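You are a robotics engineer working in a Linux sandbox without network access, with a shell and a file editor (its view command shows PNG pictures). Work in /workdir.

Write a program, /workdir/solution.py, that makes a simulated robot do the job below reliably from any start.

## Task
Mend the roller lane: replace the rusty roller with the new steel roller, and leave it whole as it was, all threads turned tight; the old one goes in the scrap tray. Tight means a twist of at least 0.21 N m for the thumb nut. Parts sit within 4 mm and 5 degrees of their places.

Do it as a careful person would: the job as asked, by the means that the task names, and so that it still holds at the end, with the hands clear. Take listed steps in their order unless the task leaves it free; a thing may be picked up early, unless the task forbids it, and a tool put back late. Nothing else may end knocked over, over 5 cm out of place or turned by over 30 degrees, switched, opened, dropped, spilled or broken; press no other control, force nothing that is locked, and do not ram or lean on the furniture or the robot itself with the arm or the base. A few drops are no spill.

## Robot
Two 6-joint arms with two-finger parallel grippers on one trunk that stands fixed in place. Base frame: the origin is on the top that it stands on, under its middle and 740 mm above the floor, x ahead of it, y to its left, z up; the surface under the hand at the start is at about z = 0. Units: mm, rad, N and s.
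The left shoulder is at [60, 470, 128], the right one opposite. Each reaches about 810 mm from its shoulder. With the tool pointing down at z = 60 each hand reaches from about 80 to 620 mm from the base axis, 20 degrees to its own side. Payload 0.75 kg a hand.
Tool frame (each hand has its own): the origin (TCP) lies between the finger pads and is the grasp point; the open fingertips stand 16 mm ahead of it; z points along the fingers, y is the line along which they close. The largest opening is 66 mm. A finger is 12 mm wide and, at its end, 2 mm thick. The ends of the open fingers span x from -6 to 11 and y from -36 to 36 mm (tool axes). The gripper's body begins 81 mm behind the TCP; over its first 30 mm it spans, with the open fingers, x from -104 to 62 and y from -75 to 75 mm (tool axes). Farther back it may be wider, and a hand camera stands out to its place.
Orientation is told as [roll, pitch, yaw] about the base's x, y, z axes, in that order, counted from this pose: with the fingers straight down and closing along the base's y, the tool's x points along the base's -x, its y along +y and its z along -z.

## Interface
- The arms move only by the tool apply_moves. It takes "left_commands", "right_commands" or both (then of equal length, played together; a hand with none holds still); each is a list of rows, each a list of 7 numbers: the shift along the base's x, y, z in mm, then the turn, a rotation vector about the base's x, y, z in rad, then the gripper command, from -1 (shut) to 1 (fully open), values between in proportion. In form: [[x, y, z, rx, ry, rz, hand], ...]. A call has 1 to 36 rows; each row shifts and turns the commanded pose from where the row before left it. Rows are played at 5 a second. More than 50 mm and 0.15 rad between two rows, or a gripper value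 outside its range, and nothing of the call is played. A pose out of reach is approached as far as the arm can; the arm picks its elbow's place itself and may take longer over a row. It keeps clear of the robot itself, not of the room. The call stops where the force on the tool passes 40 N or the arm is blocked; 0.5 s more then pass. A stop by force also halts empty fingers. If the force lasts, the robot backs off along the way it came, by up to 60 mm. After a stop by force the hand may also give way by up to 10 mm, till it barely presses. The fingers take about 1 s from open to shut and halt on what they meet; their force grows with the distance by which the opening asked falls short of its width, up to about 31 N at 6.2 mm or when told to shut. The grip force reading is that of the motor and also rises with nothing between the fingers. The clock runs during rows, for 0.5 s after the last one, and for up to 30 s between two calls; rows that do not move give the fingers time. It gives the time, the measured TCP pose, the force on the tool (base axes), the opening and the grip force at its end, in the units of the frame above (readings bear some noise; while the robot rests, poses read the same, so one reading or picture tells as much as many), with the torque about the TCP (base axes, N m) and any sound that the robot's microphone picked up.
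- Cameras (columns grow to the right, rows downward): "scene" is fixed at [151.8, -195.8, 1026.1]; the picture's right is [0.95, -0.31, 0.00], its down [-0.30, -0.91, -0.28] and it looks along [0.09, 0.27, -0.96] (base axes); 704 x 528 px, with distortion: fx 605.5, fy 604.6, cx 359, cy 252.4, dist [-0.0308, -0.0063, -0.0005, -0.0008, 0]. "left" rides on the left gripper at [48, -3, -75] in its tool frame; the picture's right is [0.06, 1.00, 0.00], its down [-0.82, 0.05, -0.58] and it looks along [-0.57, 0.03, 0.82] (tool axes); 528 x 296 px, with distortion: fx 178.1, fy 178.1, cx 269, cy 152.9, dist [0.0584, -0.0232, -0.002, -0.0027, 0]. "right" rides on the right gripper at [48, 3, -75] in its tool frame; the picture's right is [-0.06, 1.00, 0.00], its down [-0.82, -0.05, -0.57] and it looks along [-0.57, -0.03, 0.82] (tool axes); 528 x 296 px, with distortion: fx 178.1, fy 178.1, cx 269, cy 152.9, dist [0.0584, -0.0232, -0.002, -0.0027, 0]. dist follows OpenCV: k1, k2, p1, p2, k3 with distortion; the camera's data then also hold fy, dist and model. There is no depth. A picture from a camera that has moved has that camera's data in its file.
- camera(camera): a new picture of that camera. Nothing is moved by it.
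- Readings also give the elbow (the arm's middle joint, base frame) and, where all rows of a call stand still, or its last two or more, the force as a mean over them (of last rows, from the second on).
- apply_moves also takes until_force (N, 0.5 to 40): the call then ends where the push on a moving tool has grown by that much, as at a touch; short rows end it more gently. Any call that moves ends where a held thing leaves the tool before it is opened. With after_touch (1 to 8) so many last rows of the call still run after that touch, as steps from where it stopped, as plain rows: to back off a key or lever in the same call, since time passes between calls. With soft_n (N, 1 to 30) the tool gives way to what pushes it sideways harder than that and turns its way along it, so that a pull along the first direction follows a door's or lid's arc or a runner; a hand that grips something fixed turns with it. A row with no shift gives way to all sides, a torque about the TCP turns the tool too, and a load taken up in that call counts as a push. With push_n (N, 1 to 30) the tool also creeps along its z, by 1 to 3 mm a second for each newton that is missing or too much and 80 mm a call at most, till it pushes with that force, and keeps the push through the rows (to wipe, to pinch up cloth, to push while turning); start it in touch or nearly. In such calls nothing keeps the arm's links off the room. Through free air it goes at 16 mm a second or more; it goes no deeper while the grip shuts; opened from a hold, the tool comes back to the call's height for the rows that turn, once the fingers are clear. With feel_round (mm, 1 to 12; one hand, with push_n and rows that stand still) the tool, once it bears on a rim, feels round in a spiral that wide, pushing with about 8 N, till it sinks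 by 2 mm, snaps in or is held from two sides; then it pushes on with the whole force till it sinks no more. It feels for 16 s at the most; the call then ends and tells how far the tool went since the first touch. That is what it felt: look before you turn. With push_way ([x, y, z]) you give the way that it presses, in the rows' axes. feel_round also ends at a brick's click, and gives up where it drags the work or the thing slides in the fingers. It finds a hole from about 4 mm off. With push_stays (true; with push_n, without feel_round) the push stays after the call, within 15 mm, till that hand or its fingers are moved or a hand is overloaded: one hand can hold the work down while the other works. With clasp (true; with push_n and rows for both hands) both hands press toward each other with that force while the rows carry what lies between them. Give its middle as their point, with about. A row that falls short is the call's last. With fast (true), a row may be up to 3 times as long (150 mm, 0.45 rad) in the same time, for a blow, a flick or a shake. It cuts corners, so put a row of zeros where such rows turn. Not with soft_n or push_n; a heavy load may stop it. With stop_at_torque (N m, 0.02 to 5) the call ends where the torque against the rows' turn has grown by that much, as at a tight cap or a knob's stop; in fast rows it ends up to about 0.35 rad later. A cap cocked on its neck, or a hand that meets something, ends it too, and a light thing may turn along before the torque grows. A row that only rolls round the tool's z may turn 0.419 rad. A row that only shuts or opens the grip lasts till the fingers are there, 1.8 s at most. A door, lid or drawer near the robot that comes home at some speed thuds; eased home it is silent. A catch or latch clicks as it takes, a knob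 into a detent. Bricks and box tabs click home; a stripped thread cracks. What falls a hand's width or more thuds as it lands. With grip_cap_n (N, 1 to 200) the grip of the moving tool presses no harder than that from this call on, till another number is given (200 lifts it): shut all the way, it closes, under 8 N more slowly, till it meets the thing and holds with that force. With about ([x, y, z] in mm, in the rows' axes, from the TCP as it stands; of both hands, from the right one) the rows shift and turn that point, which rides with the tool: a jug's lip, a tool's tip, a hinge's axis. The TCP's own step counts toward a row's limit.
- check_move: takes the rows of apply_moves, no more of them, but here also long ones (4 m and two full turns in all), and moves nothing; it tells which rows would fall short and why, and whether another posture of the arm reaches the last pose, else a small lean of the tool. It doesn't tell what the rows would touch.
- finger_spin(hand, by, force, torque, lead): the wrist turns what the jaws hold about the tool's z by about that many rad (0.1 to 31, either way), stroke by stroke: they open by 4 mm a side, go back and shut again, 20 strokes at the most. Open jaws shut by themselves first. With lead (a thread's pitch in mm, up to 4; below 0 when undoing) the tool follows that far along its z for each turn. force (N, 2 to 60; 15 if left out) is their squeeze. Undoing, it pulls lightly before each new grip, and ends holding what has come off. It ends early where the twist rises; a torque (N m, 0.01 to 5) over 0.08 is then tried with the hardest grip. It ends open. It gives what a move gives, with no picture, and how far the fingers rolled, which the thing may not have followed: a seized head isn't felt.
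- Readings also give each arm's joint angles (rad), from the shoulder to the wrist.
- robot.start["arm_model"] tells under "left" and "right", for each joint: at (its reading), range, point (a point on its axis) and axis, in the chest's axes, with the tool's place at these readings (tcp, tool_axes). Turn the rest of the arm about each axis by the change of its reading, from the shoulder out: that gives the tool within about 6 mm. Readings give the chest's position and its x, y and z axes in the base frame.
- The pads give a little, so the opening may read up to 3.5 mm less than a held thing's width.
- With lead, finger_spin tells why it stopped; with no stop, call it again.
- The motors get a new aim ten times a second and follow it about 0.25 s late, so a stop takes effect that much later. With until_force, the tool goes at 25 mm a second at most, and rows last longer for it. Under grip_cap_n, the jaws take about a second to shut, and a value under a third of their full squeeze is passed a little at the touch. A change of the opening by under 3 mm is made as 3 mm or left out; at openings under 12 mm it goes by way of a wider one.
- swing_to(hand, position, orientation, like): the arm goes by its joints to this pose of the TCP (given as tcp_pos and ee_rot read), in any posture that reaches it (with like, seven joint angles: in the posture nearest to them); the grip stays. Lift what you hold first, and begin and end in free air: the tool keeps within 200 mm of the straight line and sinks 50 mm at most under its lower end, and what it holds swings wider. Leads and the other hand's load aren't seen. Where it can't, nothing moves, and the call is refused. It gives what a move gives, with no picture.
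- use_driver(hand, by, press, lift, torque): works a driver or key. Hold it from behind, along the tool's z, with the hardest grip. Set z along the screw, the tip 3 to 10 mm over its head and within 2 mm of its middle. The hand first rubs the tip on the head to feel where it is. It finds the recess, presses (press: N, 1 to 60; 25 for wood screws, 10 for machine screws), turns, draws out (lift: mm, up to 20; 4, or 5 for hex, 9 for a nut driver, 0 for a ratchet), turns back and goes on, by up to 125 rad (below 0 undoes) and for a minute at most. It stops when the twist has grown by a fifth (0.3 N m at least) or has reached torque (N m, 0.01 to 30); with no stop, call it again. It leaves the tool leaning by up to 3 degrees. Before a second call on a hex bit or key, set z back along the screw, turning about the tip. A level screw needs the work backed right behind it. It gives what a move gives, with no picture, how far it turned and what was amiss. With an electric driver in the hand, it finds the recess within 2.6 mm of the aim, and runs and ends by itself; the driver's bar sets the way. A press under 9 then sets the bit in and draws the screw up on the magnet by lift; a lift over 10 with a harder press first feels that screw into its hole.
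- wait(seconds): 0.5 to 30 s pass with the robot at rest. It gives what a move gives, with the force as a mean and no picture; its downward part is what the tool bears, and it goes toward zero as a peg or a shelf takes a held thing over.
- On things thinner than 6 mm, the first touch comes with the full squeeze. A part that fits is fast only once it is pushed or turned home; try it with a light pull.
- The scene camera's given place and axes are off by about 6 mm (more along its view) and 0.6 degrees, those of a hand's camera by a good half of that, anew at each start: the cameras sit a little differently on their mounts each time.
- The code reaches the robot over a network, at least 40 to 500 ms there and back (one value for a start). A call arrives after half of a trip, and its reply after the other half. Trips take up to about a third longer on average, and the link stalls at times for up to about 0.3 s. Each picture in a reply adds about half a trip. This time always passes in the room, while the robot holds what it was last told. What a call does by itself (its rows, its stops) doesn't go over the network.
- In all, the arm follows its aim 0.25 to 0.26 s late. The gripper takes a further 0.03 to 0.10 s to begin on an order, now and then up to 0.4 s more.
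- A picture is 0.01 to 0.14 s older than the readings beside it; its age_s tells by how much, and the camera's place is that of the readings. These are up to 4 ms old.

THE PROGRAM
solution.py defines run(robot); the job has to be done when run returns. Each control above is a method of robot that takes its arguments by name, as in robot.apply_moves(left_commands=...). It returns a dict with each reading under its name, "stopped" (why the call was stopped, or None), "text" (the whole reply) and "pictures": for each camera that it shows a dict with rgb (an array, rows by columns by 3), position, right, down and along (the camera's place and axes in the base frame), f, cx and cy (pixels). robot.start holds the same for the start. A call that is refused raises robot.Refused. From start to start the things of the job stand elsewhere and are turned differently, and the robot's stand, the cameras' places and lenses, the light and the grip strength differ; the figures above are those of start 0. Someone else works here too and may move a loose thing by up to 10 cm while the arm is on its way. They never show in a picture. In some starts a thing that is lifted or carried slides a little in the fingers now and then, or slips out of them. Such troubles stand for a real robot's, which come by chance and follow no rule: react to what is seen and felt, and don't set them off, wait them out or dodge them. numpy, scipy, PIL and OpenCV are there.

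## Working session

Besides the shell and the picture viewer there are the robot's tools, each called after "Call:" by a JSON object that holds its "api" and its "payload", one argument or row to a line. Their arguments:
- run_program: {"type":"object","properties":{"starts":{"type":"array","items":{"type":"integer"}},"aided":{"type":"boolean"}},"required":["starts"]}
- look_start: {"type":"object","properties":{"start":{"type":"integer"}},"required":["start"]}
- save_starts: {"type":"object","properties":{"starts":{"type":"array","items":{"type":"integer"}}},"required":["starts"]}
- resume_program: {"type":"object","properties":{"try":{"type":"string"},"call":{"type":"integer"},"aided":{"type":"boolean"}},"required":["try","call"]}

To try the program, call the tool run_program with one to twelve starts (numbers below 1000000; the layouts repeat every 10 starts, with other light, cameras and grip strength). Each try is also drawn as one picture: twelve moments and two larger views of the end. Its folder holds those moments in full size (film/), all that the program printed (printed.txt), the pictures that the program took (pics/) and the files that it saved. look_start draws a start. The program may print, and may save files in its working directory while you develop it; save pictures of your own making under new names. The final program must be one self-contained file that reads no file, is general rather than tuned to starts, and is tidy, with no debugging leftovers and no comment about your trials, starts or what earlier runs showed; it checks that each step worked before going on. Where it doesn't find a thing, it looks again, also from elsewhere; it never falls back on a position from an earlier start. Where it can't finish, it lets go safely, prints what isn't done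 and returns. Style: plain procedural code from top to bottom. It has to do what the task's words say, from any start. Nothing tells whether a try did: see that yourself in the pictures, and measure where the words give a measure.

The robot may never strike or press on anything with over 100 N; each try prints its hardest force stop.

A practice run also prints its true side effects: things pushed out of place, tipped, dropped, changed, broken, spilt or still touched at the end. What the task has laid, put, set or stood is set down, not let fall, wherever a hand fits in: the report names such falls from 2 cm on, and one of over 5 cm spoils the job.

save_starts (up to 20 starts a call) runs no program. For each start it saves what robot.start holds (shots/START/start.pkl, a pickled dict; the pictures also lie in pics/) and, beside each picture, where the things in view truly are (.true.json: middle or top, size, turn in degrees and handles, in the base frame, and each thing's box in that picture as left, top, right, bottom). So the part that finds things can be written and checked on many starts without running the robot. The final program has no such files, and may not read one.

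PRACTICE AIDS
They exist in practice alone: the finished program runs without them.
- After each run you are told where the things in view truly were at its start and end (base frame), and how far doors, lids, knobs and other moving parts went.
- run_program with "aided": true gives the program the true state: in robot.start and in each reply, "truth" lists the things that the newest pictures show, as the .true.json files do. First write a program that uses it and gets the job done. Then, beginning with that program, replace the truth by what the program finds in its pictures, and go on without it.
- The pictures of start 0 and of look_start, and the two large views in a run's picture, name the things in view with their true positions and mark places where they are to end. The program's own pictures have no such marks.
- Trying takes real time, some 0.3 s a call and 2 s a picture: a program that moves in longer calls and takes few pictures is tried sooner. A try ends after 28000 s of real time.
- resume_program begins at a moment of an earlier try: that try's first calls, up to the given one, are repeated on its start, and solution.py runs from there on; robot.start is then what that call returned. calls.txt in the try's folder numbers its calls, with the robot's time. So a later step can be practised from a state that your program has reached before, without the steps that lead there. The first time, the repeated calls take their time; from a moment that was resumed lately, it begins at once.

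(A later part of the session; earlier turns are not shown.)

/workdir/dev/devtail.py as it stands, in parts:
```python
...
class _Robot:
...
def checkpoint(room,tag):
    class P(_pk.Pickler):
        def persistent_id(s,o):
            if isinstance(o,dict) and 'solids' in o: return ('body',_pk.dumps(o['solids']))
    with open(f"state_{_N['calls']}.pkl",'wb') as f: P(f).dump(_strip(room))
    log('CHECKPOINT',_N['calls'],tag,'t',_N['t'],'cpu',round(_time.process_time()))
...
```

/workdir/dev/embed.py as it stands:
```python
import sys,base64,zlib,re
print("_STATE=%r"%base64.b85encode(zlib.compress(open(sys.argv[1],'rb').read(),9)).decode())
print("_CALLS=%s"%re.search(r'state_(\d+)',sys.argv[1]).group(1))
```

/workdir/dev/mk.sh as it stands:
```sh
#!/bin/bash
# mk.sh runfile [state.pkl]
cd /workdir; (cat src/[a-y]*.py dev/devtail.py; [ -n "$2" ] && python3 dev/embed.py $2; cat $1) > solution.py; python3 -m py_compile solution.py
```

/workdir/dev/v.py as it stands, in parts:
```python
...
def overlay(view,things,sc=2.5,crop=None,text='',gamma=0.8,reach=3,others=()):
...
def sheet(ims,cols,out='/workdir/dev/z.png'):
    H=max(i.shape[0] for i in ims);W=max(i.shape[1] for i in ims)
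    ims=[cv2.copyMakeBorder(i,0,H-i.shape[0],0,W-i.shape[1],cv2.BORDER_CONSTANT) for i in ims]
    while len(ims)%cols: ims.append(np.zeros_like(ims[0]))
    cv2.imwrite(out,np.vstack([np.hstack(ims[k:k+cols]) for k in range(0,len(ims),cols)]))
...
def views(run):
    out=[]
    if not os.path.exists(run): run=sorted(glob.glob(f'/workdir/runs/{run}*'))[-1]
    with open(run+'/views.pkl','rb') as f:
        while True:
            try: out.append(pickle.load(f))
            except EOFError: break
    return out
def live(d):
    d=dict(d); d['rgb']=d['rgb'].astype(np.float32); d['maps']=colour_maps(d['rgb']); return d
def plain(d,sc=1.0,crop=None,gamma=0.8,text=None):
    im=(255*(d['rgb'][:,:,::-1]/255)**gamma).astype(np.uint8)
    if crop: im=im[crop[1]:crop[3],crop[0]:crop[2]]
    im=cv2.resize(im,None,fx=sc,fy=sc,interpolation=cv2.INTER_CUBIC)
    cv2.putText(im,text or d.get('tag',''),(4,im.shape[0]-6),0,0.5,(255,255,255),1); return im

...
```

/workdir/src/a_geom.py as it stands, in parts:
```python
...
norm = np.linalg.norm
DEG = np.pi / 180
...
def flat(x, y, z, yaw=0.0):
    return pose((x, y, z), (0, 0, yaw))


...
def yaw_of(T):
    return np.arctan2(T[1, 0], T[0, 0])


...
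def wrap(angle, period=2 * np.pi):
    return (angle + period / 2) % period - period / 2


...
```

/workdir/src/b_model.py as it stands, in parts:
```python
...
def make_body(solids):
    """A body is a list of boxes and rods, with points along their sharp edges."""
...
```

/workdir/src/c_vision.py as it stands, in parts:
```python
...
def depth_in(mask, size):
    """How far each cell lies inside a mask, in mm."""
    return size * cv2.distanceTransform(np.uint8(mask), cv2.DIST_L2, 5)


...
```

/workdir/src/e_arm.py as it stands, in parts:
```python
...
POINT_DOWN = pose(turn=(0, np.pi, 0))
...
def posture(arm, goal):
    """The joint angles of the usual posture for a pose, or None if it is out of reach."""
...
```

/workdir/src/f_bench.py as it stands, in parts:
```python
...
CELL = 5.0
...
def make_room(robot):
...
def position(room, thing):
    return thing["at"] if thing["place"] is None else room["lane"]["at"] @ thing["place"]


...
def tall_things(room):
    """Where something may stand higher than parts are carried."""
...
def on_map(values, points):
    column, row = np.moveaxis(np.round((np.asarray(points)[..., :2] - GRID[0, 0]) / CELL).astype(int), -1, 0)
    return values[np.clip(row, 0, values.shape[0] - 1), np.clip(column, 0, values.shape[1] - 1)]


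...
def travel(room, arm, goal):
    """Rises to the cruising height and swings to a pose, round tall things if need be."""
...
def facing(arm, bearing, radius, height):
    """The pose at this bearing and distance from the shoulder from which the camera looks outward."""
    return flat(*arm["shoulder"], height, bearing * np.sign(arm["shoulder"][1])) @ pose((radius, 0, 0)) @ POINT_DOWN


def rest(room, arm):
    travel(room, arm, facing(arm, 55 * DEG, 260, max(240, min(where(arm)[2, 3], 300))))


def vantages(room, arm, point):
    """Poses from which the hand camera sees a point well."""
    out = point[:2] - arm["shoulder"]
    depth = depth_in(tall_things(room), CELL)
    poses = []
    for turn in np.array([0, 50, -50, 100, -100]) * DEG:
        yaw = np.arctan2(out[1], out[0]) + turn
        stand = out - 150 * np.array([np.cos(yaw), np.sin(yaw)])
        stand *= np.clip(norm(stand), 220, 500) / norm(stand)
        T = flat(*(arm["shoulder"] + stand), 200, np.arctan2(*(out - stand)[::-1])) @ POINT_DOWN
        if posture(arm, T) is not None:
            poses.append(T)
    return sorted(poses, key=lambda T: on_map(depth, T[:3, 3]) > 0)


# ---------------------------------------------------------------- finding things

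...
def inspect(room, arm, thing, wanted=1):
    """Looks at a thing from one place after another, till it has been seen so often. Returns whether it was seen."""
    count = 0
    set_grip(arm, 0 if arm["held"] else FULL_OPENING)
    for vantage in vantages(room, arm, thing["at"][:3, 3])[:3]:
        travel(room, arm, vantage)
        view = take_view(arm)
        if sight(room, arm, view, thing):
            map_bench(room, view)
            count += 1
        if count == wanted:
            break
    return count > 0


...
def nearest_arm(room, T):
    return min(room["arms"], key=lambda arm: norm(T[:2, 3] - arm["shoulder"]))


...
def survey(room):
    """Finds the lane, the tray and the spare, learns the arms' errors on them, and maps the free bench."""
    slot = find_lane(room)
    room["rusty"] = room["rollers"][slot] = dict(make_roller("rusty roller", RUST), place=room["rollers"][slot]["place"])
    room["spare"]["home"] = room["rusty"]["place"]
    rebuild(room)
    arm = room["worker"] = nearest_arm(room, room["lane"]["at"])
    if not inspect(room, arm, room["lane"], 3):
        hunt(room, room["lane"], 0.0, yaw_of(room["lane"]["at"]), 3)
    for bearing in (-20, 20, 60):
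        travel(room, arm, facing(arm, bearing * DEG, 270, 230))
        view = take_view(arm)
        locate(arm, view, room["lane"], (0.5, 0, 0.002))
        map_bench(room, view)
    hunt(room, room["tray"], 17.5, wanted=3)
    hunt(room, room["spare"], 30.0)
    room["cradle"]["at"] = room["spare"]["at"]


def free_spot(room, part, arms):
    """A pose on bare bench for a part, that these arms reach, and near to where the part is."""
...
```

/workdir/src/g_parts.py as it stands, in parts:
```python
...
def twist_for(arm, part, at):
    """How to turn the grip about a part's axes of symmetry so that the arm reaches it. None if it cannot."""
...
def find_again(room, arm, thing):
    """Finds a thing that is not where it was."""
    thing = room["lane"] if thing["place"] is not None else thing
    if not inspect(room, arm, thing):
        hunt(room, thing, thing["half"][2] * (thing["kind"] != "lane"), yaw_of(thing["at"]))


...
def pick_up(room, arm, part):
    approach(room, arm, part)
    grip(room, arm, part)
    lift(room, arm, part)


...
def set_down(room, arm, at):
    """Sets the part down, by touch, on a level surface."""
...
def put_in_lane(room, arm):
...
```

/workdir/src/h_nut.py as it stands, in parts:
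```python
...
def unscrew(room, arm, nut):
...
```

Call:
{"api": "run_program", "payload": {
  "starts": [0,2,4,9],
  "aided": true
}}

```text
start 0: the program ran to its end; ended at 75 s after 31 calls; force stops 0; side effects: none; picture: runs/011_start0/film.png
truly, at the start (base frame, mm): roller lane frame middle [199.0, 149.0, 51.0], turned -91.0 degrees; steel roller middle [203.0, 286.0, 45.0], turned -91.0 degrees; steel roller middle [201.0, 231.0, 45.0], turned -91.0 degrees; steel roller middle [200.0, 176.0, 45.0], turned -91.0 degrees; steel roller middle [355.0, -76.0, 30.0], turned -90.0 degrees; steel roller middle [197.0, 66.0, 45.0], turned -91.0 degrees; steel roller middle [196.0, 11.0, 45.0], turned -91.0 degrees; keeper bar middle [114.0, 151.0, 56.0], turned -91.0 degrees; guide rail middle [114.0, 151.0, 75.0], turned -91.0 degrees; keeper bar middle [285.0, 146.0, 56.0], turned -91.0 degrees; guide rail middle [285.0, 146.0, 75.0], turned -91.0 degrees; thumb nut middle [114.0, 151.0, 96.0], turned -91.0 degrees; thumb nut middle [285.0, 146.0, 96.0], turned -91.0 degrees; rusty roller middle [199.0, 121.0, 45.0], turned -91.0 degrees; scrap tray top [351.0, -203.0, 4.0], turned -105.0 degrees; scrap tray middle [351.0, -203.0, 18.0], turned -105.0 degrees
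truly, at the end (base frame, mm): roller lane frame middle [199.0, 149.0, 51.0], turned -91.0 degrees; steel roller middle [203.0, 286.0, 45.0], turned -91.0 degrees; steel roller middle [201.0, 231.0, 45.0], turned -91.0 degrees; steel roller middle [200.0, 176.0, 45.0], turned -91.0 degrees; steel roller middle [355.0, -76.0, 30.0], turned -90.0 degrees; steel roller middle [197.0, 66.0, 45.0], turned -91.0 degrees; steel roller middle [196.0, 11.0, 45.0], turned -91.0 degrees; keeper bar middle [114.0, 151.0, 56.0], turned -91.0 degrees; guide rail middle [114.0, 151.0, 75.0], turned -91.0 degrees; keeper bar middle [285.0, 146.0, 56.0], turned -91.0 degrees; guide rail middle [285.0, 146.0, 75.0], turned -91.0 degrees; thumb nut middle [114.0, 151.0, 96.0], turned -91.0 degrees; thumb nut middle [285.0, 146.0, 96.0], turned -91.0 degrees; rusty roller middle [199.0, 121.0, 45.0], turned -91.0 degrees; scrap tray top [351.0, -203.0, 4.0], turned -105.0 degrees; scrap tray middle [351.0, -203.0, 18.0], turned -105.0 degrees
solution.py:389: RuntimeWarning: overflow encountered in multiply
  return size * cv2.distanceTransform(np.uint8(mask), cv2.DIST_L2, 5)

start 2: the program ran to its end; ended at 70 s after 31 calls; force stops 0; side effects: none; picture: runs/011_start2/film.png
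truly, at the start (base frame, mm): roller lane frame middle [335.0, 227.0, 51.0], turned -95.0 degrees; steel roller middle [347.0, 364.0, 45.0], turned -95.0 degrees; steel roller middle [342.0, 309.0, 45.0], turned -95.0 degrees; steel roller middle [338.0, 254.0, 45.0], turned -95.0 degrees; steel roller middle [355.0, -76.0, 30.0], turned -90.0 degrees; steel roller middle [328.0, 145.0, 45.0], turned -95.0 degrees; steel roller middle [323.0, 90.0, 45.0], turned -95.0 degrees; keeper bar middle [250.0, 234.0, 56.0], turned -95.0 degrees; guide rail middle [250.0, 234.0, 75.0], turned -95.0 degrees; keeper bar middle [420.0, 220.0, 56.0], turned -95.0 degrees; guide rail middle [420.0, 220.0, 75.0], turned -95.0 degrees; thumb nut middle [250.0, 234.0, 96.0], turned -95.0 degrees; thumb nut middle [420.0, 220.0, 96.0], turned -95.0 degrees; rusty roller middle [333.0, 200.0, 45.0], turned -95.0 degrees; scrap tray top [467.0, -214.0, 4.0], turned -96.0 degrees; roller lane leaflet middle [608.0, 169.0, 133.0], turned -87.0 degrees
truly, at the end (base frame, mm): roller lane frame middle [335.0, 227.0, 51.0], turned -95.0 degrees; steel roller middle [347.0, 364.0, 45.0], turned -95.0 degrees; steel roller middle [342.0, 309.0, 45.0], turned -95.0 degrees; steel roller middle [338.0, 254.0, 45.0], turned -95.0 degrees; steel roller middle [355.0, -76.0, 30.0], turned -90.0 degrees; steel roller middle [328.0, 145.0, 45.0], turned -95.0 degrees; steel roller middle [323.0, 90.0, 45.0], turned -95.0 degrees; keeper bar middle [250.0, 234.0, 56.0], turned -95.0 degrees; guide rail middle [250.0, 234.0, 75.0], turned -95.0 degrees; keeper bar middle [420.0, 220.0, 56.0], turned -95.0 degrees; guide rail middle [420.0, 220.0, 75.0], turned -95.0 degrees; thumb nut middle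 [250.0, 234.0, 96.0], turned -95.0 degrees; thumb nut middle [420.0, 220.0, 96.0], turned -95.0 degrees; rusty roller middle [333.0, 200.0, 45.0], turned -95.0 degrees; scrap tray top [467.0, -214.0, 4.0], turned -96.0 degrees; scrap tray middle [467.0, -214.0, 18.0], turned -96.0 degrees
solution.py:389: RuntimeWarning: overflow encountered in multiply
  return size * cv2.distanceTransform(np.uint8(mask), cv2.DIST_L2, 5)

start 4: the program ran to its end; ended at 79 s after 33 calls; force stops 0; side effects: none; picture: runs/011_start4/film.png
truly, at the start (base frame, mm): roller lane frame middle [232.0, 165.0, 51.0], turned -66.0 degrees; steel roller middle [176.0, 290.0, 45.0], turned -66.0 degrees; steel roller middle [198.0, 240.0, 45.0], turned -66.0 degrees; steel roller middle [220.0, 190.0, 45.0], turned -66.0 degrees; steel roller middle [255.0, -76.0, 30.0], turned -90.0 degrees; steel roller middle [265.0, 89.0, 45.0], turned -66.0 degrees; steel roller middle [287.0, 39.0, 45.0], turned -66.0 degrees; keeper bar middle [153.0, 130.0, 56.0], turned -66.0 degrees; guide rail middle [153.0, 130.0, 75.0], turned -66.0 degrees; keeper bar middle [310.0, 199.0, 56.0], turned -66.0 degrees; guide rail middle [310.0, 199.0, 75.0], turned -66.0 degrees; thumb nut middle [153.0, 130.0, 96.0], turned -66.0 degrees; thumb nut middle [310.0, 199.0, 96.0], turned -66.0 degrees; rusty roller middle [243.0, 139.0, 45.0], turned -66.0 degrees; scrap tray top [389.0, -192.0, 4.0], turned -86.0 degrees; roller lane leaflet middle [541.0, 102.0, 133.0], turned -90.0 degrees
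truly, at the end (base frame, mm): roller lane frame middle [232.0, 165.0, 51.0], turned -66.0 degrees; steel roller middle [176.0, 290.0, 45.0], turned -66.0 degrees; steel roller middle [198.0, 240.0, 45.0], turned -66.0 degrees; steel roller middle [220.0, 190.0, 45.0], turned -66.0 degrees; steel roller middle [255.0, -76.0, 30.0], turned -90.0 degrees; steel roller middle [265.0, 89.0, 45.0], turned -66.0 degrees; steel roller middle [287.0, 39.0, 45.0], turned -66.0 degrees; keeper bar middle [153.0, 130.0, 56.0], turned -66.0 degrees; guide rail middle [153.0, 130.0, 75.0], turned -66.0 degrees; keeper bar middle [310.0, 199.0, 56.0], turned -66.0 degrees; guide rail middle [310.0, 199.0, 75.0], turned -66.0 degrees; thumb nut middle [153.0, 130.0, 96.0], turned -66.0 degrees; thumb nut middle [310.0, 199.0, 96.0], turned -66.0 degrees; rusty roller middle [243.0, 139.0, 45.0], turned -66.0 degrees; scrap tray top [389.0, -192.0, 4.0], turned -86.0 degrees; scrap tray middle [389.0, -192.0, 18.0], turned -86.0 degrees
solution.py:389: RuntimeWarning: overflow encountered in multiply
  return size * cv2.distanceTransform(np.uint8(mask), cv2.DIST_L2, 5)

start 9: the program ran to its end; ended at 79 s after 35 calls; force stops 0; side effects: none; picture: runs/011_start9/film.png
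truly, at the start (base frame, mm): roller lane frame middle [397.0, 387.0, 51.0], turned -121.0 degrees; steel roller middle [468.0, 506.0, 45.0], turned -121.0 degrees; steel roller middle [440.0, 458.0, 45.0], turned -121.0 degrees; steel roller middle [412.0, 411.0, 45.0], turned -121.0 degrees; steel roller middle [355.0, -76.0, 30.0], turned -90.0 degrees; steel roller middle [355.0, 316.0, 45.0], turned -121.0 degrees; steel roller middle [327.0, 269.0, 45.0], turned -121.0 degrees; keeper bar middle [324.0, 431.0, 56.0], turned -121.0 degrees; guide rail middle [324.0, 431.0, 75.0], turned -121.0 degrees; keeper bar middle [471.0, 344.0, 56.0], turned -121.0 degrees; guide rail middle [471.0, 344.0, 75.0], turned -121.0 degrees; thumb nut middle [324.0, 431.0, 96.0], turned -121.0 degrees; thumb nut middle [471.0, 344.0, 96.0], turned -121.0 degrees; rusty roller middle [383.0, 364.0, 45.0], turned -121.0 degrees; scrap tray top [277.0, -182.0, 4.0], turned 103.0 degrees; scrap tray middle [277.0, -182.0, 18.0], turned 103.0 degrees
truly, at the end (base frame, mm): roller lane frame middle [397.0, 387.0, 51.0], turned -121.0 degrees; steel roller middle [468.0, 506.0, 45.0], turned -121.0 degrees; steel roller middle [440.0, 458.0, 45.0], turned -121.0 degrees; steel roller middle [412.0, 411.0, 45.0], turned -121.0 degrees; steel roller middle [355.0, -76.0, 30.0], turned -90.0 degrees; steel roller middle [355.0, 316.0, 45.0], turned -121.0 degrees; steel roller middle [327.0, 269.0, 45.0], turned -121.0 degrees; keeper bar middle [324.0, 431.0, 56.0], turned -121.0 degrees; guide rail middle [324.0, 431.0, 75.0], turned -121.0 degrees; keeper bar middle [471.0, 344.0, 56.0], turned -121.0 degrees; guide rail middle [471.0, 344.0, 75.0], turned -121.0 degrees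; thumb nut middle [324.0, 431.0, 96.0], turned -121.0 degrees; thumb nut middle [471.0, 344.0, 96.0], turned -121.0 degrees; rusty roller middle [383.0, 364.0, 45.0], turned -121.0 degrees; scrap tray top [277.0, -182.0, 4.0], turned 103.0 degrees; scrap tray middle [277.0, -182.0, 18.0], turned 103.0 degrees
solution.py:389: RuntimeWarning: overflow encountered in multiply
  return size * cv2.distanceTransform(np.uint8(mask), cv2.DIST_L2, 5)
```

```bash
cd /workdir; for s in 0 2 4 9; do cat runs/011_start$s/log.txt; done
```

```text
survey [c0]
  find_lane [c0]
    v0 search lane [189. 145.   0. -92.] 0.61 was [300. 100.   0. -90.] 1.2s
   -> 3
  inspect left lane 3 [c3]
    v1 search lane [194.8 145.7   0.  -93.4] 0.52 was [188.8 142.7   0.  -91.4] 0.7s
    v1 locate lane ok 0.68/436 at [139.5 267.6 200.9 -67.9] corr [-9.1 -5.7  1.7  0.1 -0.3  0.7] thing [ 0.3  0.1  0.  -0.2]
    v2 search lane [192.1 142.9   0.  -89.6] 0.3 was [189.1 142.9   0.  -91.6] 0.7s
    v2 locate lane ok 0.77/458 at [ 47.  192.6 197.2 -19.2] corr [-0.2 -0.5  0.4 -0.  -0.1 -0. ] thing [ 0.1  0.1  0.  -0. ]
    v3 search lane [189.2 136.9   0.  -89.7] 0.51 was [189.2 142.9   0.  -91.7] 0.7s
    v3 locate lane ok 0.69/388 at [ 257.9  271.5  199.4 -118.3] corr [-0.   0.8 -0.8 -0.  -0.1  0.1] thing [ 0.1 -0.1  0.  -0.2]
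   -> True
  v4 locate lane ok 0.57/247 at [312.7 377.7 229.6 -20.4] corr [-0.1 -0.  -0.3  0.3 -0.1 -0. ] thing [-0.  0.  0.  0.]
  v5 locate lane FAILED 0.00/0 at [315.6 561.7 230.1  20.5] corr [ 0.  0.  0.  0. -0. -0.] thing [0. 0. 0. 0.]
  v6 locate lane FAILED 0.00/0 at [195.3 701.8 230.7  59.8] corr [ 0.  0.  0.  0. -0. -0.] thing [0. 0. 0. 0.]
  hunt scrap tray 17.5 [c15]
    v7 search scrap tray [ 345.  -209.    17.5  -14. ] 0.97 was [300.  100.   17.5   0. ] 0.5s
    inspect right scrap tray 3 [c19]
      v8 search scrap tray [ 363.  -200.    17.5  -12. ] 0.66 was [ 345.  -209.    17.5  -14. ] 0.1s
      v8 locate scrap tray ok 0.96/93 at [ 234.4 -311.6  202.6   42.1] corr [ -6.2 -11.7  -0.6  -1.1  -1.4   1.1] thing [ 2.7  2.4  0.  -0.1]
      v9 search scrap tray [ 344.7 -194.6   17.5  -12.1] 0.68 was [ 347.7 -206.6   17.5  -14.1] 0.1s
      v9 locate scrap tray ok 0.96/81 at [ 349.1 -358.2  195.3   92.6] corr [ 2.7 -0.1  1.6  0.4  0.2 -0.1] thing [-1.  -0.   0.   0.1]
      v10 search scrap tray [ 358.7 -209.6   17.5  -16. ] 0.86 was [ 346.7 -206.6   17.5  -14. ] 0.1s
      v10 locate scrap tray ok 0.79/77 at [ 198.4 -190.1  205.5   -7.2] corr [-5.2  1.3 -2.5  0.2  0.3  0.6] thing [ 2.7 -1.6  0.  -0.7]
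     -> True
  hunt new roller 30.0 [c25]
    v11 search new roller [346. -82.  30.   2.] 0.38 was [300. 100.  30.   0.] 1.0s
    inspect right new roller 1 [c29]
      v12 search new roller [352. -74.  30.   0.] 0.75 was [346. -82.  30.   2.] 0.1s
      v12 locate new roller ok 0.61/52 at [ 256.3 -206.   195.9   53.5] corr [-1.1 -3.6  0.5  0.3  0.   0.4] thing [ 1.5  2.7  0.  -0.7]
     -> True
CHECKPOINT 31 survey t 74.7 cpu 7
survey [c0]
  find_lane [c0]
    v0 search lane [336. 235.   0. -96.] 0.6 was [300. 100.   0. -90.] 1.3s
   -> 3
  inspect left lane 3 [c3]
    v1 search lane [326.6 209.3   0.  -96.9] 0.3 was [335.6 236.3   0.  -94.9] 0.7s
    v1 locate lane ok 0.81/475 at [225.8 329.1 201.5 -39.8] corr [ 4.5 12.1 -0.3  2.9 -0.7  0.4] thing [-0.9 -1.7  0.   0. ]
    v2 search lane [337.8 234.6   0.  -96.9] 0.31 was [334.8 234.6   0.  -94.9] 0.7s
    v2 locate lane ok 0.81/499 at [188.3 210.8 196.4   9.4] corr [-3.4 -0.1 -0.   0.1  0.1  0. ] thing [0.1 0.  0.  0. ]
    v3 search lane [331.8 228.7   0.  -96.9] 0.5 was [334.8 234.7   0.  -94.9] 0.7s
    v3 locate lane ok 0.75/424 at [333.3 385.9 200.2 -90.2] corr [ 2.5 -1.   0.2  0.2  0.   0.1] thing [-0.5 -0.1  0.   0.1]
   -> True
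  v4 locate lane ok 0.80/620 at [316.7 377.2 230.8 -20.2] corr [ 0.6  0.4  0.  -0.   0.2 -0.2] thing [-0. -0.  0.  0.]
  v5 locate lane ok 0.74/197 at [314.8 561.3 232.   19.9] corr [-0.1  0.1 -0.  -0.1 -0.2 -0. ] thing [ 0. -0.  0.  0.]
  v6 locate lane FAILED 0.00/0 at [195.3 704.7 229.6  60.3] corr [ 0.  0.  0. -0. -0.  0.] thing [0. 0. 0. 0.]
  hunt scrap tray 17.5 [c15]
    v7 search scrap tray [ 474.  -206.    17.5   -6. ] 0.96 was [300.  100.   17.5   0. ] 0.5s
    inspect right scrap tray 3 [c19]
      v8 search scrap tray [ 489.  -209.    17.5   -4. ] 0.73 was [ 474.  -206.    17.5   -6. ] 0.1s
      v8 locate scrap tray ok 0.97/116 at [ 346.5 -288.2  201.4   32.5] corr [-0.8  5.2 -0.9  0.4  0.5 -0.3] thing [-0.1 -0.6  0.   0.1]
      v9 search scrap tray [ 470.9 -194.6   17.5   -7.9] 0.69 was [ 473.9 -206.6   17.5   -5.9] 0.1s
      v9 locate scrap tray ok 0.91/75 at [ 452.6 -352.5  197.1   82.5] corr [ 4.7 -2.8  2.2  0.7  0.4  0.3] thing [-2.1  0.7  0.  -0.3]
      v10 search scrap tray [ 483.8 -211.8   17.5   -4.2] 0.87 was [ 471.8 -205.8   17.5   -6.2] 0.1s
      v10 locate scrap tray ok 0.91/97 at [ 331.8 -163.8  200.   -17.2] corr [-5.3  2.2 -0.3 -0.1 -0.3 -0.2] thing [ 3.4 -2.   0.   0.1]
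     -> True
  hunt new roller 30.0 [c25]
    v11 search new roller [356. -68.  30.  -2.] 0.47 was [300. 100.  30.   0.] 1.1s
    inspect right new roller 1 [c29]
      v12 search new roller [358. -64.  30.   0.] 0.79 was [356. -68.  30.  -2.] 0.1s
      v12 locate new roller ok 0.57/49 at [ 267.1 -191.   196.6   53.5] corr [-3.2 -0.2  0.6  0.3  0.1 -0.8] thing [0.6 0.2 0.  1.8]
     -> True
CHECKPOINT 31 survey t 70.3 cpu 8
survey [c0]
  find_lane [c0]
    v0 search lane [231. 145.   0. -68.] 0.55 was [300. 100.   0. -90.] 1.3s
   -> 3
  inspect left lane 3 [c3]
    v1 search lane [229.5 160.6   0.  -60.2] 0.44 was [235.5 148.6   0.  -66.2] 0.7s
    v1 locate lane ok 0.70/433 at [164.6 278.  203.1 -60.8] corr [  8.2 -14.6  -0.    1.4  -2.1  -3.5] thing [-0.5  2.1  0.   0.6]
    v2 search lane [226.  147.7   0.  -67.6] 0.33 was [235.  150.7   0.  -65.6] 0.7s
    v2 locate lane ok 0.79/507 at [ 87.3 178.7 193.4 -12. ] corr [ 1.8 -0.2  0.9 -0.1 -0.3 -0. ] thing [-0.5  0.1  0.  -0.1]
    v3 search lane [237.6 147.8   0.  -67.7] 0.41 was [234.6 150.8   0.  -65.7] 0.6s
    v3 locate lane ok 0.80/475 at [ 288.   287.1  201.1 -110.7] corr [-2.6  0.4  0.1  0.   0.2 -0.2] thing [ 0.3  0.   0.  -0. ]
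   -> True
  v4 locate lane ok 0.74/324 at [316.  378.4 230.3 -20.7] corr [-0.6 -0.5  0.3  0.  -0.1  0.1] thing [ 0.  0.  0. -0.]
  v5 locate lane FAILED 0.00/0 at [312.8 559.7 230.   20.1] corr [ 0.  0.  0.  0. -0. -0.] thing [ 0.  0.  0. -0.]
  v6 locate lane FAILED 0.00/0 at [196.7 703.1 229.9  60. ] corr [ 0.  0.  0. -0. -0. -0.] thing [ 0.  0.  0. -0.]
  hunt scrap tray 17.5 [c15]
    v7 search scrap tray [ 399.  -209.    17.5    2. ] 0.97 was [300.  100.   17.5   0. ] 0.5s
    inspect right scrap tray 3 [c19]
      v8 search scrap tray [ 432.  -182.    17.5    4. ] 0.66 was [ 399.  -209.    17.5    2. ] 0.1s
      v8 locate scrap tray ok 0.93/95 at [ 278.6 -302.   201.3   37.6] corr [-2.8 -8.7 -4.3  0.3  0.8  0.2] thing [ 1.7 12.6  0.  -0.2]
      v9 search scrap tray [ 400.7 -190.4   17.5    3.8] 0.71 was [ 400.7 -196.4   17.5    1.8] 0.1s
      v9 locate scrap tray ok 0.88/69 at [ 391.9 -358.   199.8   87.7] corr [-0.8 -6.  -0.4  1.5 -0.1 -0.4] thing [0.  0.2 0.  0.3]
      v10 search scrap tray [ 394.7 -199.1   17.5    0.2] 0.95 was [ 400.7 -196.1   17.5    2.2] 0.1s
      v10 locate scrap tray ok 0.89/99 at [ 255.6 -179.6  197.   -12.4] corr [ 5.8  2.4  2.5 -0.5 -0.4  0.9] thing [-0.5 -0.2  0.  -0.6]
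     -> True
  hunt new roller 30.0 [c25]
    v11 search new roller [260. -92.  30.  -2.] 0.54 was [300. 100.  30.   0.] 1.1s
    inspect right new roller 1 [c29]
      v12 search new roller [266. -68.  30.   0.] 0.81 was [260. -92.  30.  -2.] 0.1s
      v12 locate new roller FAILED 0.35/29 at [ 190.9 -227.8  198.4   61.7] corr [ 0.  0.  0. -0.  0. -0.] thing [ 0.  0.  0. -0.]
      v13 search new roller [262. -68.  30.   0.] 0.88 was [260. -92.  30.  -2.] 0.1s
      v13 locate new roller ok 0.54/40 at [ 315.2 -229.1  197.3  112.3] corr [-1.1 -1.9  0.1  0.1  0.  -0.4] thing [ 5.9 16.2  0.   1.1]
     -> True
CHECKPOINT 33 survey t 78.2 cpu 8
survey [c0]
  find_lane [c0]
    v0 search lane [-348.  676.    0. -148.] -0.06 was [300. 100.   0. -90.] 1.3s
    v1 search lane [ 402.  379.    0. -120.] 0.09 was [300. 100.   0. -90.] 1.2s
    v2 search lane [ 405.  388.    0. -120.] 0.3 was [300. 100.   0. -90.] 1.2s
   -> 3
  inspect left lane 3 [c7]
    v3 search lane [ 410.5  391.4    0.  -120.9] 0.3 was [ 404.5  385.4    0.  -118.9] 0.7s
    v3 locate lane ok 0.81/550 at [275.6 414.1 202.6 -13.7] corr [ 5.5 -5.1 -0.4 -0.6  2.5  0.1] thing [-0.5  0.1  0.  -0. ]
    v4 search lane [ 398.   385.5    0.  -117. ] 0.53 was [ 404.   385.5    0.  -119. ] 0.6s
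    v4 locate lane ok 0.68/467 at [283.1 299.3 197.3  36.4] corr [ 4.2  2.1  0.9  0.3 -0.  -0.2] thing [-0.9 -0.2  0.  -0.2]
    v5 search lane [ 406.1  385.3    0.  -117.2] 0.33 was [ 403.1  385.3    0.  -119.2] 0.7s
    v5 locate lane ok 0.84/517 at [336.7 516.7 201.7 -63.8] corr [-4.2 -0.2 -0.3 -0.4  0.  -0.2] thing [ 0.3  0.1  0.  -0.2]
   -> True
  v6 locate lane ok 0.79/538 at [315.1 379.2 228.9 -20.4] corr [ 0.3  0.8 -0.2  0.1 -0.1 -0. ] thing [-0.  -0.1  0.   0. ]
  v7 locate lane ok 0.82/499 at [314.  560.4 233.3  20. ] corr [-1.1 -0.4  0.7 -0.2  0.   0. ] thing [ 0.1  0.   0.  -0. ]
  v8 locate lane ok 0.82/69 at [195.3 704.3 226.9  60.1] corr [ 0.3 -0.4 -0.2 -0.1  0.   0. ] thing [-0.  0.  0. -0.]
  hunt scrap tray 17.5 [c19]
    v9 search scrap tray [ 294.  -173.    17.5   14. ] 0.68 was [300.  100.   17.5   0. ] 0.5s
    inspect right scrap tray 3 [c23]
      v10 search scrap tray [ 282.  -164.    17.5   12. ] 0.67 was [ 294.  -173.    17.5   14. ] 0.1s
      v10 locate scrap tray ok 0.93/100 at [ 200.2 -291.9  205.1   51.6] corr [24.7 -4.5 -5.  -0.9 -1.9  3.5] thing [-2.7  0.8  0.  -0.5]
      v11 search scrap tray [ 297.3 -157.2   17.5   15.5] 0.67 was [ 291.3 -172.2   17.5   13.5] 0.1s
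      v11 locate scrap tray ok 0.97/84 at [ 321.9 -319.3  194.9  101.6] corr [-4.6  0.2 -1.2  0.4 -0.3 -0.5] thing [ 3.3 -0.6  0.   0.4]
      v12 search scrap tray [ 282.5 -172.8   17.5   11.9] 0.98 was [ 294.5 -172.8   17.5   13.9] 0.1s
      v12 locate scrap tray ok 0.87/97 at [ 147.3 -179.7  200.9    2. ] corr [ 6.3  1.4  5.5 -0.8 -1.   0.6] thing [-1.9  0.5  0.  -0.5]
     -> True
  hunt new roller 30.0 [c29]
    v13 search new roller [368. -60.  30.  -2.] 0.56 was [300. 100.  30.   0.] 1.0s
    inspect right new roller 1 [c33]
      v14 search new roller [378. -64.  30.   0.] 0.68 was [368. -60.  30.  -2.] 0.1s
      v14 locate new roller ok 0.61/53 at [ 276.1 -182.9  195.3   52.9] corr [-5.8  3.   0.5  0.3 -0.  -0.6] thing [ 4.8 -2.5  0.   1.8]
     -> True
CHECKPOINT 35 survey t 79.2 cpu 10
```

```bash
cd /workdir && cat >> dev/v.py <<'E'

def fits(run):
    out=[]
    if not os.path.exists(run): run=sorted(glob.glob(f'/workdir/runs/{run}*'))[-1]
    with open(run+'/fits.pkl','rb') as f:
        while True:
            try: out.append(pickle.load(f))
            except EOFError: break
    return out
def show_fit(run,n,k=-1,sc=1.6,crop=None,V=None,F=None):
    V=V or views(run); F=[f for f in (F or fits(run)) if f[0]==n]
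    v=live(V[n])
    if not F: return plain(v,sc,crop)
    _,sol,T0,piv,spread,others,reaches,r=F[k]
    return overlay(v,[(make_body(sol),r['T'])],sc,crop,f"{n} {r['share']:.2f}/{r['count']}",others=[(make_body(s),T) for s,T in others])
E
cat > dev/z.py <<'E'
exec(open('dev/v.py').read())
ims=[plain(views('011_start9')[0],0.9)]+[show_fit('011_start4',n,crop=(100,40,440,260),sc=2.2) for n in (8,9,10,12,13)]
sheet(ims,3)
E
python3 dev/z.py
```

```text
(no output)
```

View /workdir/dev/z.png

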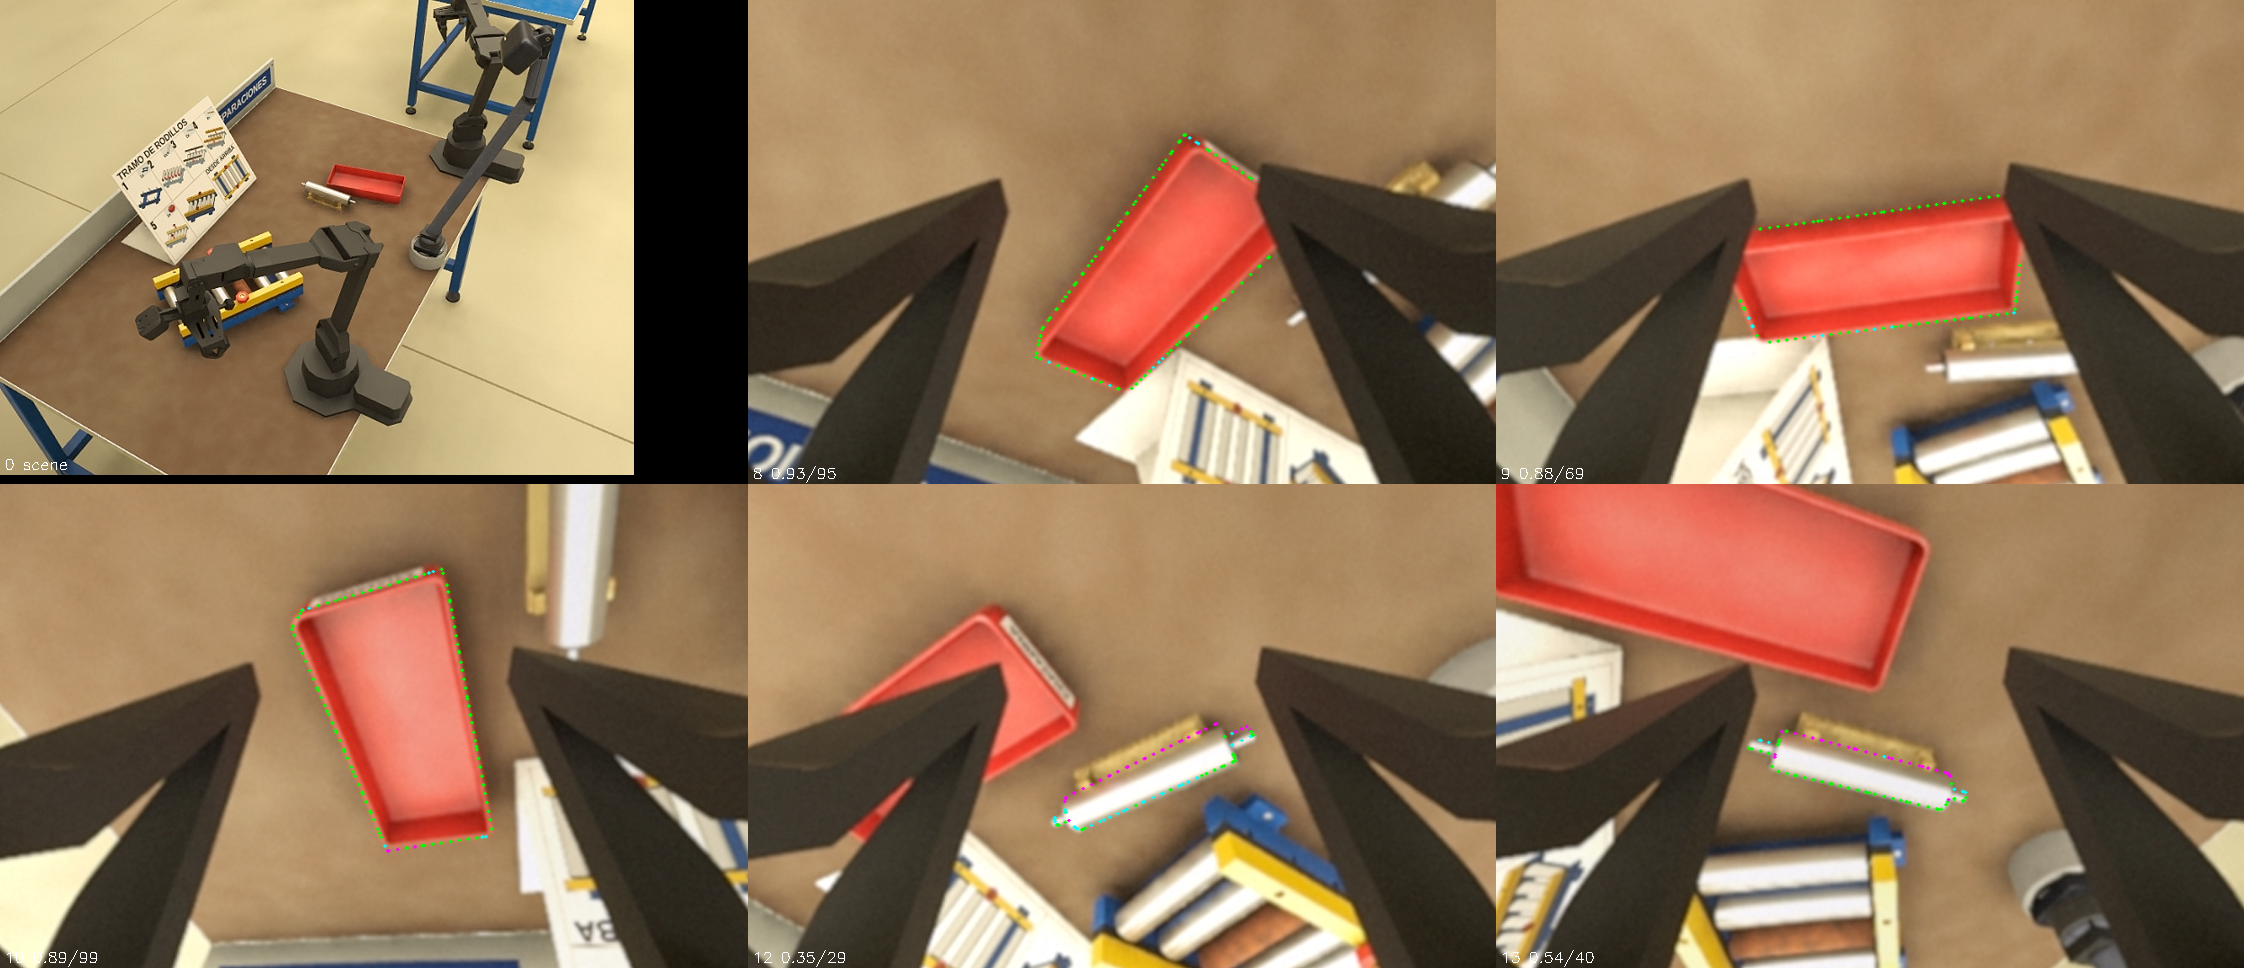

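```bash
cd /workdir && python3 - <<'E'
p='src/f_bench.py'; s=open(p).read()
a=s.index('def vantages'); b=s.index('# ---------------------------------------------------------------- finding things')
s=s[:a]+'''def vantages(room, arm, at):
    """Poses from which the hand camera sees a thing well: across it from above, then aslant."""
    out = at[:2, 3] - arm["shoulder"]
    bearing = np.arctan2(out[1], out[0])
    across = bearing + wrap(yaw_of(at) + np.pi / 2 - bearing, np.pi)
    depth = depth_in(tall_things(room), CELL)
    poses = []
    for yaw, distance in ((across, 25), (bearing + 1, 90), (bearing - 1, 90), (bearing, 140)):
        stand = out - distance * np.array([np.cos(yaw), np.sin(yaw)])
        stand *= np.clip(norm(stand), 200, 515) / norm(stand)
        T = flat(*(arm["shoulder"] + stand), 200, yaw) @ POINT_DOWN
        if posture(arm, T) is not None:
            poses.append(T)
    return sorted(poses, key=lambda T: on_map(depth, T[:3, 3]) > 30)


'''+s[b:]
s=s.replace('vantages(room, arm, thing["at"][:3, 3])[:3]','vantages(room, arm, thing["at"])')
s=s.replace("facing(arm, 55 * DEG, 260,","facing(arm, 80 * DEG, 260,")
s=s.replace('''    for bearing in (-20, 20, 60):
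        travel(room, arm, facing(arm, bearing * DEG, 270, 230))''','''    for bearing in (-15, 20, 55):
        travel(room, arm, facing(arm, bearing * DEG, 330, 260))''')
open(p,'w').write(s)
p='src/c_vision.py'; s=open(p).read()
s=s.replace("    return size * cv2.distanceTransform(np.uint8(mask), cv2.DIST_L2, 5)","    return size * np.minimum(cv2.distanceTransform(np.uint8(mask), cv2.DIST_L2, 5), 1000)")
open(p,'w').write(s)
E
cat > src/y_run.py <<'E'


# ---------------------------------------------------------------- the job

def lay_aside(room, part):
    """Takes a nut or a bar off the lane and sets it down on the bench."""
    arm = room["worker"]
    spot = free_spot(room, part, [arm])
    if part["kind"] == "nut":
        unscrew(room, arm, part)
    else:
        pick_up(room, arm, part)
    set_down(room, arm, spot)


def take_roller(room, arm, roller):
    """Gets a roller into this arm's fingers. What it cannot reach, the other arm brings to the bench between them."""
    other = room["arms"][arm is room["arms"][0]]
    if twist_for(arm, roller, position(room, roller)) is None or (roller["place"] is not None and arm is not room["worker"]):
        spot = free_spot(room, roller, [other, arm])
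        rest(room, arm)
        pick_up(room, other, roller)
        set_down(room, other, spot)
    rest(room, other)
    if roller["place"] is None:
        find_again(room, arm, roller)
    pick_up(room, arm, roller)


def scrap(room, roller):
    tray = room["tray"]
    arm = nearest_arm(room, tray["at"])
    take_roller(room, arm, roller)
    find_again(room, arm, tray)
    set_down(room, arm, tray["at"] @ flat(0, 0, 2.5))


def fit_roller(room, roller):
    take_roller(room, room["worker"], roller)
    put_in_lane(room, room["worker"])


def fit_bar(room, bar):
    pick_up(room, room["worker"], bar)
    put_in_lane(room, room["worker"])
E
cat > dev/x6.py <<'E'
def run(robot):
    robot=_Robot(robot); room=make_room(robot)
    try:
        survey(room); checkpoint(room,'survey')
        for stack in room['stacks']:
            for part in stack:
                lay_aside(room,part); checkpoint(room,part['name'])
    except Trouble as e: print(e)
E
dev/mk.sh dev/x6.py
```

```text
(no output)
```

Call:
{"api": "run_program", "payload": {
  "starts": [4,9],
  "aided": true
}}

```text
start 4: the program ran to its end; ended at 531 s after 370 calls; force stops 0; side effects: none; picture: runs/012_start4/film.png
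truly, at the start (base frame, mm): roller lane frame middle [232.0, 165.0, 51.0], turned -66.0 degrees; steel roller middle [176.0, 290.0, 45.0], turned -66.0 degrees; steel roller middle [198.0, 240.0, 45.0], turned -66.0 degrees; steel roller middle [220.0, 190.0, 45.0], turned -66.0 degrees; steel roller middle [255.0, -76.0, 30.0], turned -90.0 degrees; steel roller middle [265.0, 89.0, 45.0], turned -66.0 degrees; steel roller middle [287.0, 39.0, 45.0], turned -66.0 degrees; keeper bar middle [153.0, 130.0, 56.0], turned -66.0 degrees; guide rail middle [153.0, 130.0, 75.0], turned -66.0 degrees; keeper bar middle [310.0, 199.0, 56.0], turned -66.0 degrees; guide rail middle [310.0, 199.0, 75.0], turned -66.0 degrees; thumb nut middle [153.0, 130.0, 96.0], turned -66.0 degrees; thumb nut middle [310.0, 199.0, 96.0], turned -66.0 degrees; rusty roller middle [243.0, 139.0, 45.0], turned -66.0 degrees; scrap tray top [389.0, -192.0, 4.0], turned -86.0 degrees; roller lane leaflet middle [541.0, 102.0, 133.0], turned -90.0 degrees
truly, at the end (base frame, mm): roller lane frame middle [232.0, 164.0, 51.0], turned -66.0 degrees; steel roller middle [176.0, 291.0, 45.0], turned -66.0 degrees; steel roller middle [198.0, 240.0, 45.0], turned -66.0 degrees; steel roller middle [220.0, 190.0, 45.0], turned -66.0 degrees; steel roller middle [255.0, -76.0, 30.0], turned -90.0 degrees; steel roller middle [265.0, 90.0, 45.0], turned -66.0 degrees; steel roller middle [287.0, 39.0, 45.0], turned -66.0 degrees; keeper bar middle [153.0, 130.0, 56.0], turned -66.0 degrees; guide rail middle [320.0, 272.0, 89.0], turned -99.0 degrees; keeper bar middle [19.0, 193.0, 6.0], turned -61.0 degrees; guide rail middle [417.0, 370.0, 13.0], turned -100.0 degrees; thumb nut middle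 [346.0, 426.0, 8.0], turned 73.0 degrees; thumb nut middle [358.0, 339.0, 8.0], turned -38.0 degrees; rusty roller middle [243.0, 140.0, 45.0], turned -66.0 degrees; scrap tray top [389.0, -192.0, 4.0], turned -86.0 degrees; scrap tray middle [389.0, -192.0, 18.0], turned -86.0 degrees
the near guide rail slipped out of the fingers

start 9: the program ran to its end; ended at 118 s after 57 calls; force stops 0; side effects: none; picture: runs/012_start9/film.png
truly, at the start (base frame, mm): roller lane frame middle [397.0, 387.0, 51.0], turned -121.0 degrees; steel roller middle [468.0, 506.0, 45.0], turned -121.0 degrees; steel roller middle [440.0, 458.0, 45.0], turned -121.0 degrees; steel roller middle [412.0, 411.0, 45.0], turned -121.0 degrees; steel roller middle [355.0, -76.0, 30.0], turned -90.0 degrees; steel roller middle [355.0, 316.0, 45.0], turned -121.0 degrees; steel roller middle [327.0, 269.0, 45.0], turned -121.0 degrees; keeper bar middle [324.0, 431.0, 56.0], turned -121.0 degrees; guide rail middle [324.0, 431.0, 75.0], turned -121.0 degrees; keeper bar middle [471.0, 344.0, 56.0], turned -121.0 degrees; guide rail middle [471.0, 344.0, 75.0], turned -121.0 degrees; thumb nut middle [324.0, 431.0, 96.0], turned -121.0 degrees; thumb nut middle [471.0, 344.0, 96.0], turned -121.0 degrees; rusty roller middle [383.0, 364.0, 45.0], turned -121.0 degrees; scrap tray top [277.0, -182.0, 4.0], turned 103.0 degrees; scrap tray middle [277.0, -182.0, 18.0], turned 103.0 degrees
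truly, at the end (base frame, mm): roller lane frame middle [397.0, 387.0, 51.0], turned -121.0 degrees; steel roller middle [468.0, 506.0, 45.0], turned -121.0 degrees; steel roller middle [440.0, 459.0, 45.0], turned -121.0 degrees; steel roller middle [412.0, 411.0, 45.0], turned -121.0 degrees; steel roller middle [355.0, -76.0, 30.0], turned -90.0 degrees; steel roller middle [356.0, 317.0, 45.0], turned -121.0 degrees; steel roller middle [328.0, 270.0, 45.0], turned -121.0 degrees; keeper bar middle [324.0, 431.0, 56.0], turned -121.0 degrees; guide rail middle [324.0, 431.0, 75.0], turned -121.0 degrees; keeper bar middle [471.0, 344.0, 56.0], turned -121.0 degrees; guide rail middle [471.0, 344.0, 75.0], turned -121.0 degrees; thumb nut middle [324.0, 431.0, 96.0], turned -121.0 degrees; thumb nut middle [471.0, 344.0, 96.0], turned -121.0 degrees; rusty roller middle [384.0, 364.0, 45.0], turned -121.0 degrees; scrap tray top [277.0, -182.0, 4.0], turned 103.0 degrees; scrap tray middle [277.0, -182.0, 18.0], turned 103.0 degrees
the left arm was stopped: stopped in row 1 (left hand): the held thing left the tool; the commanded pose is now the measured one
```

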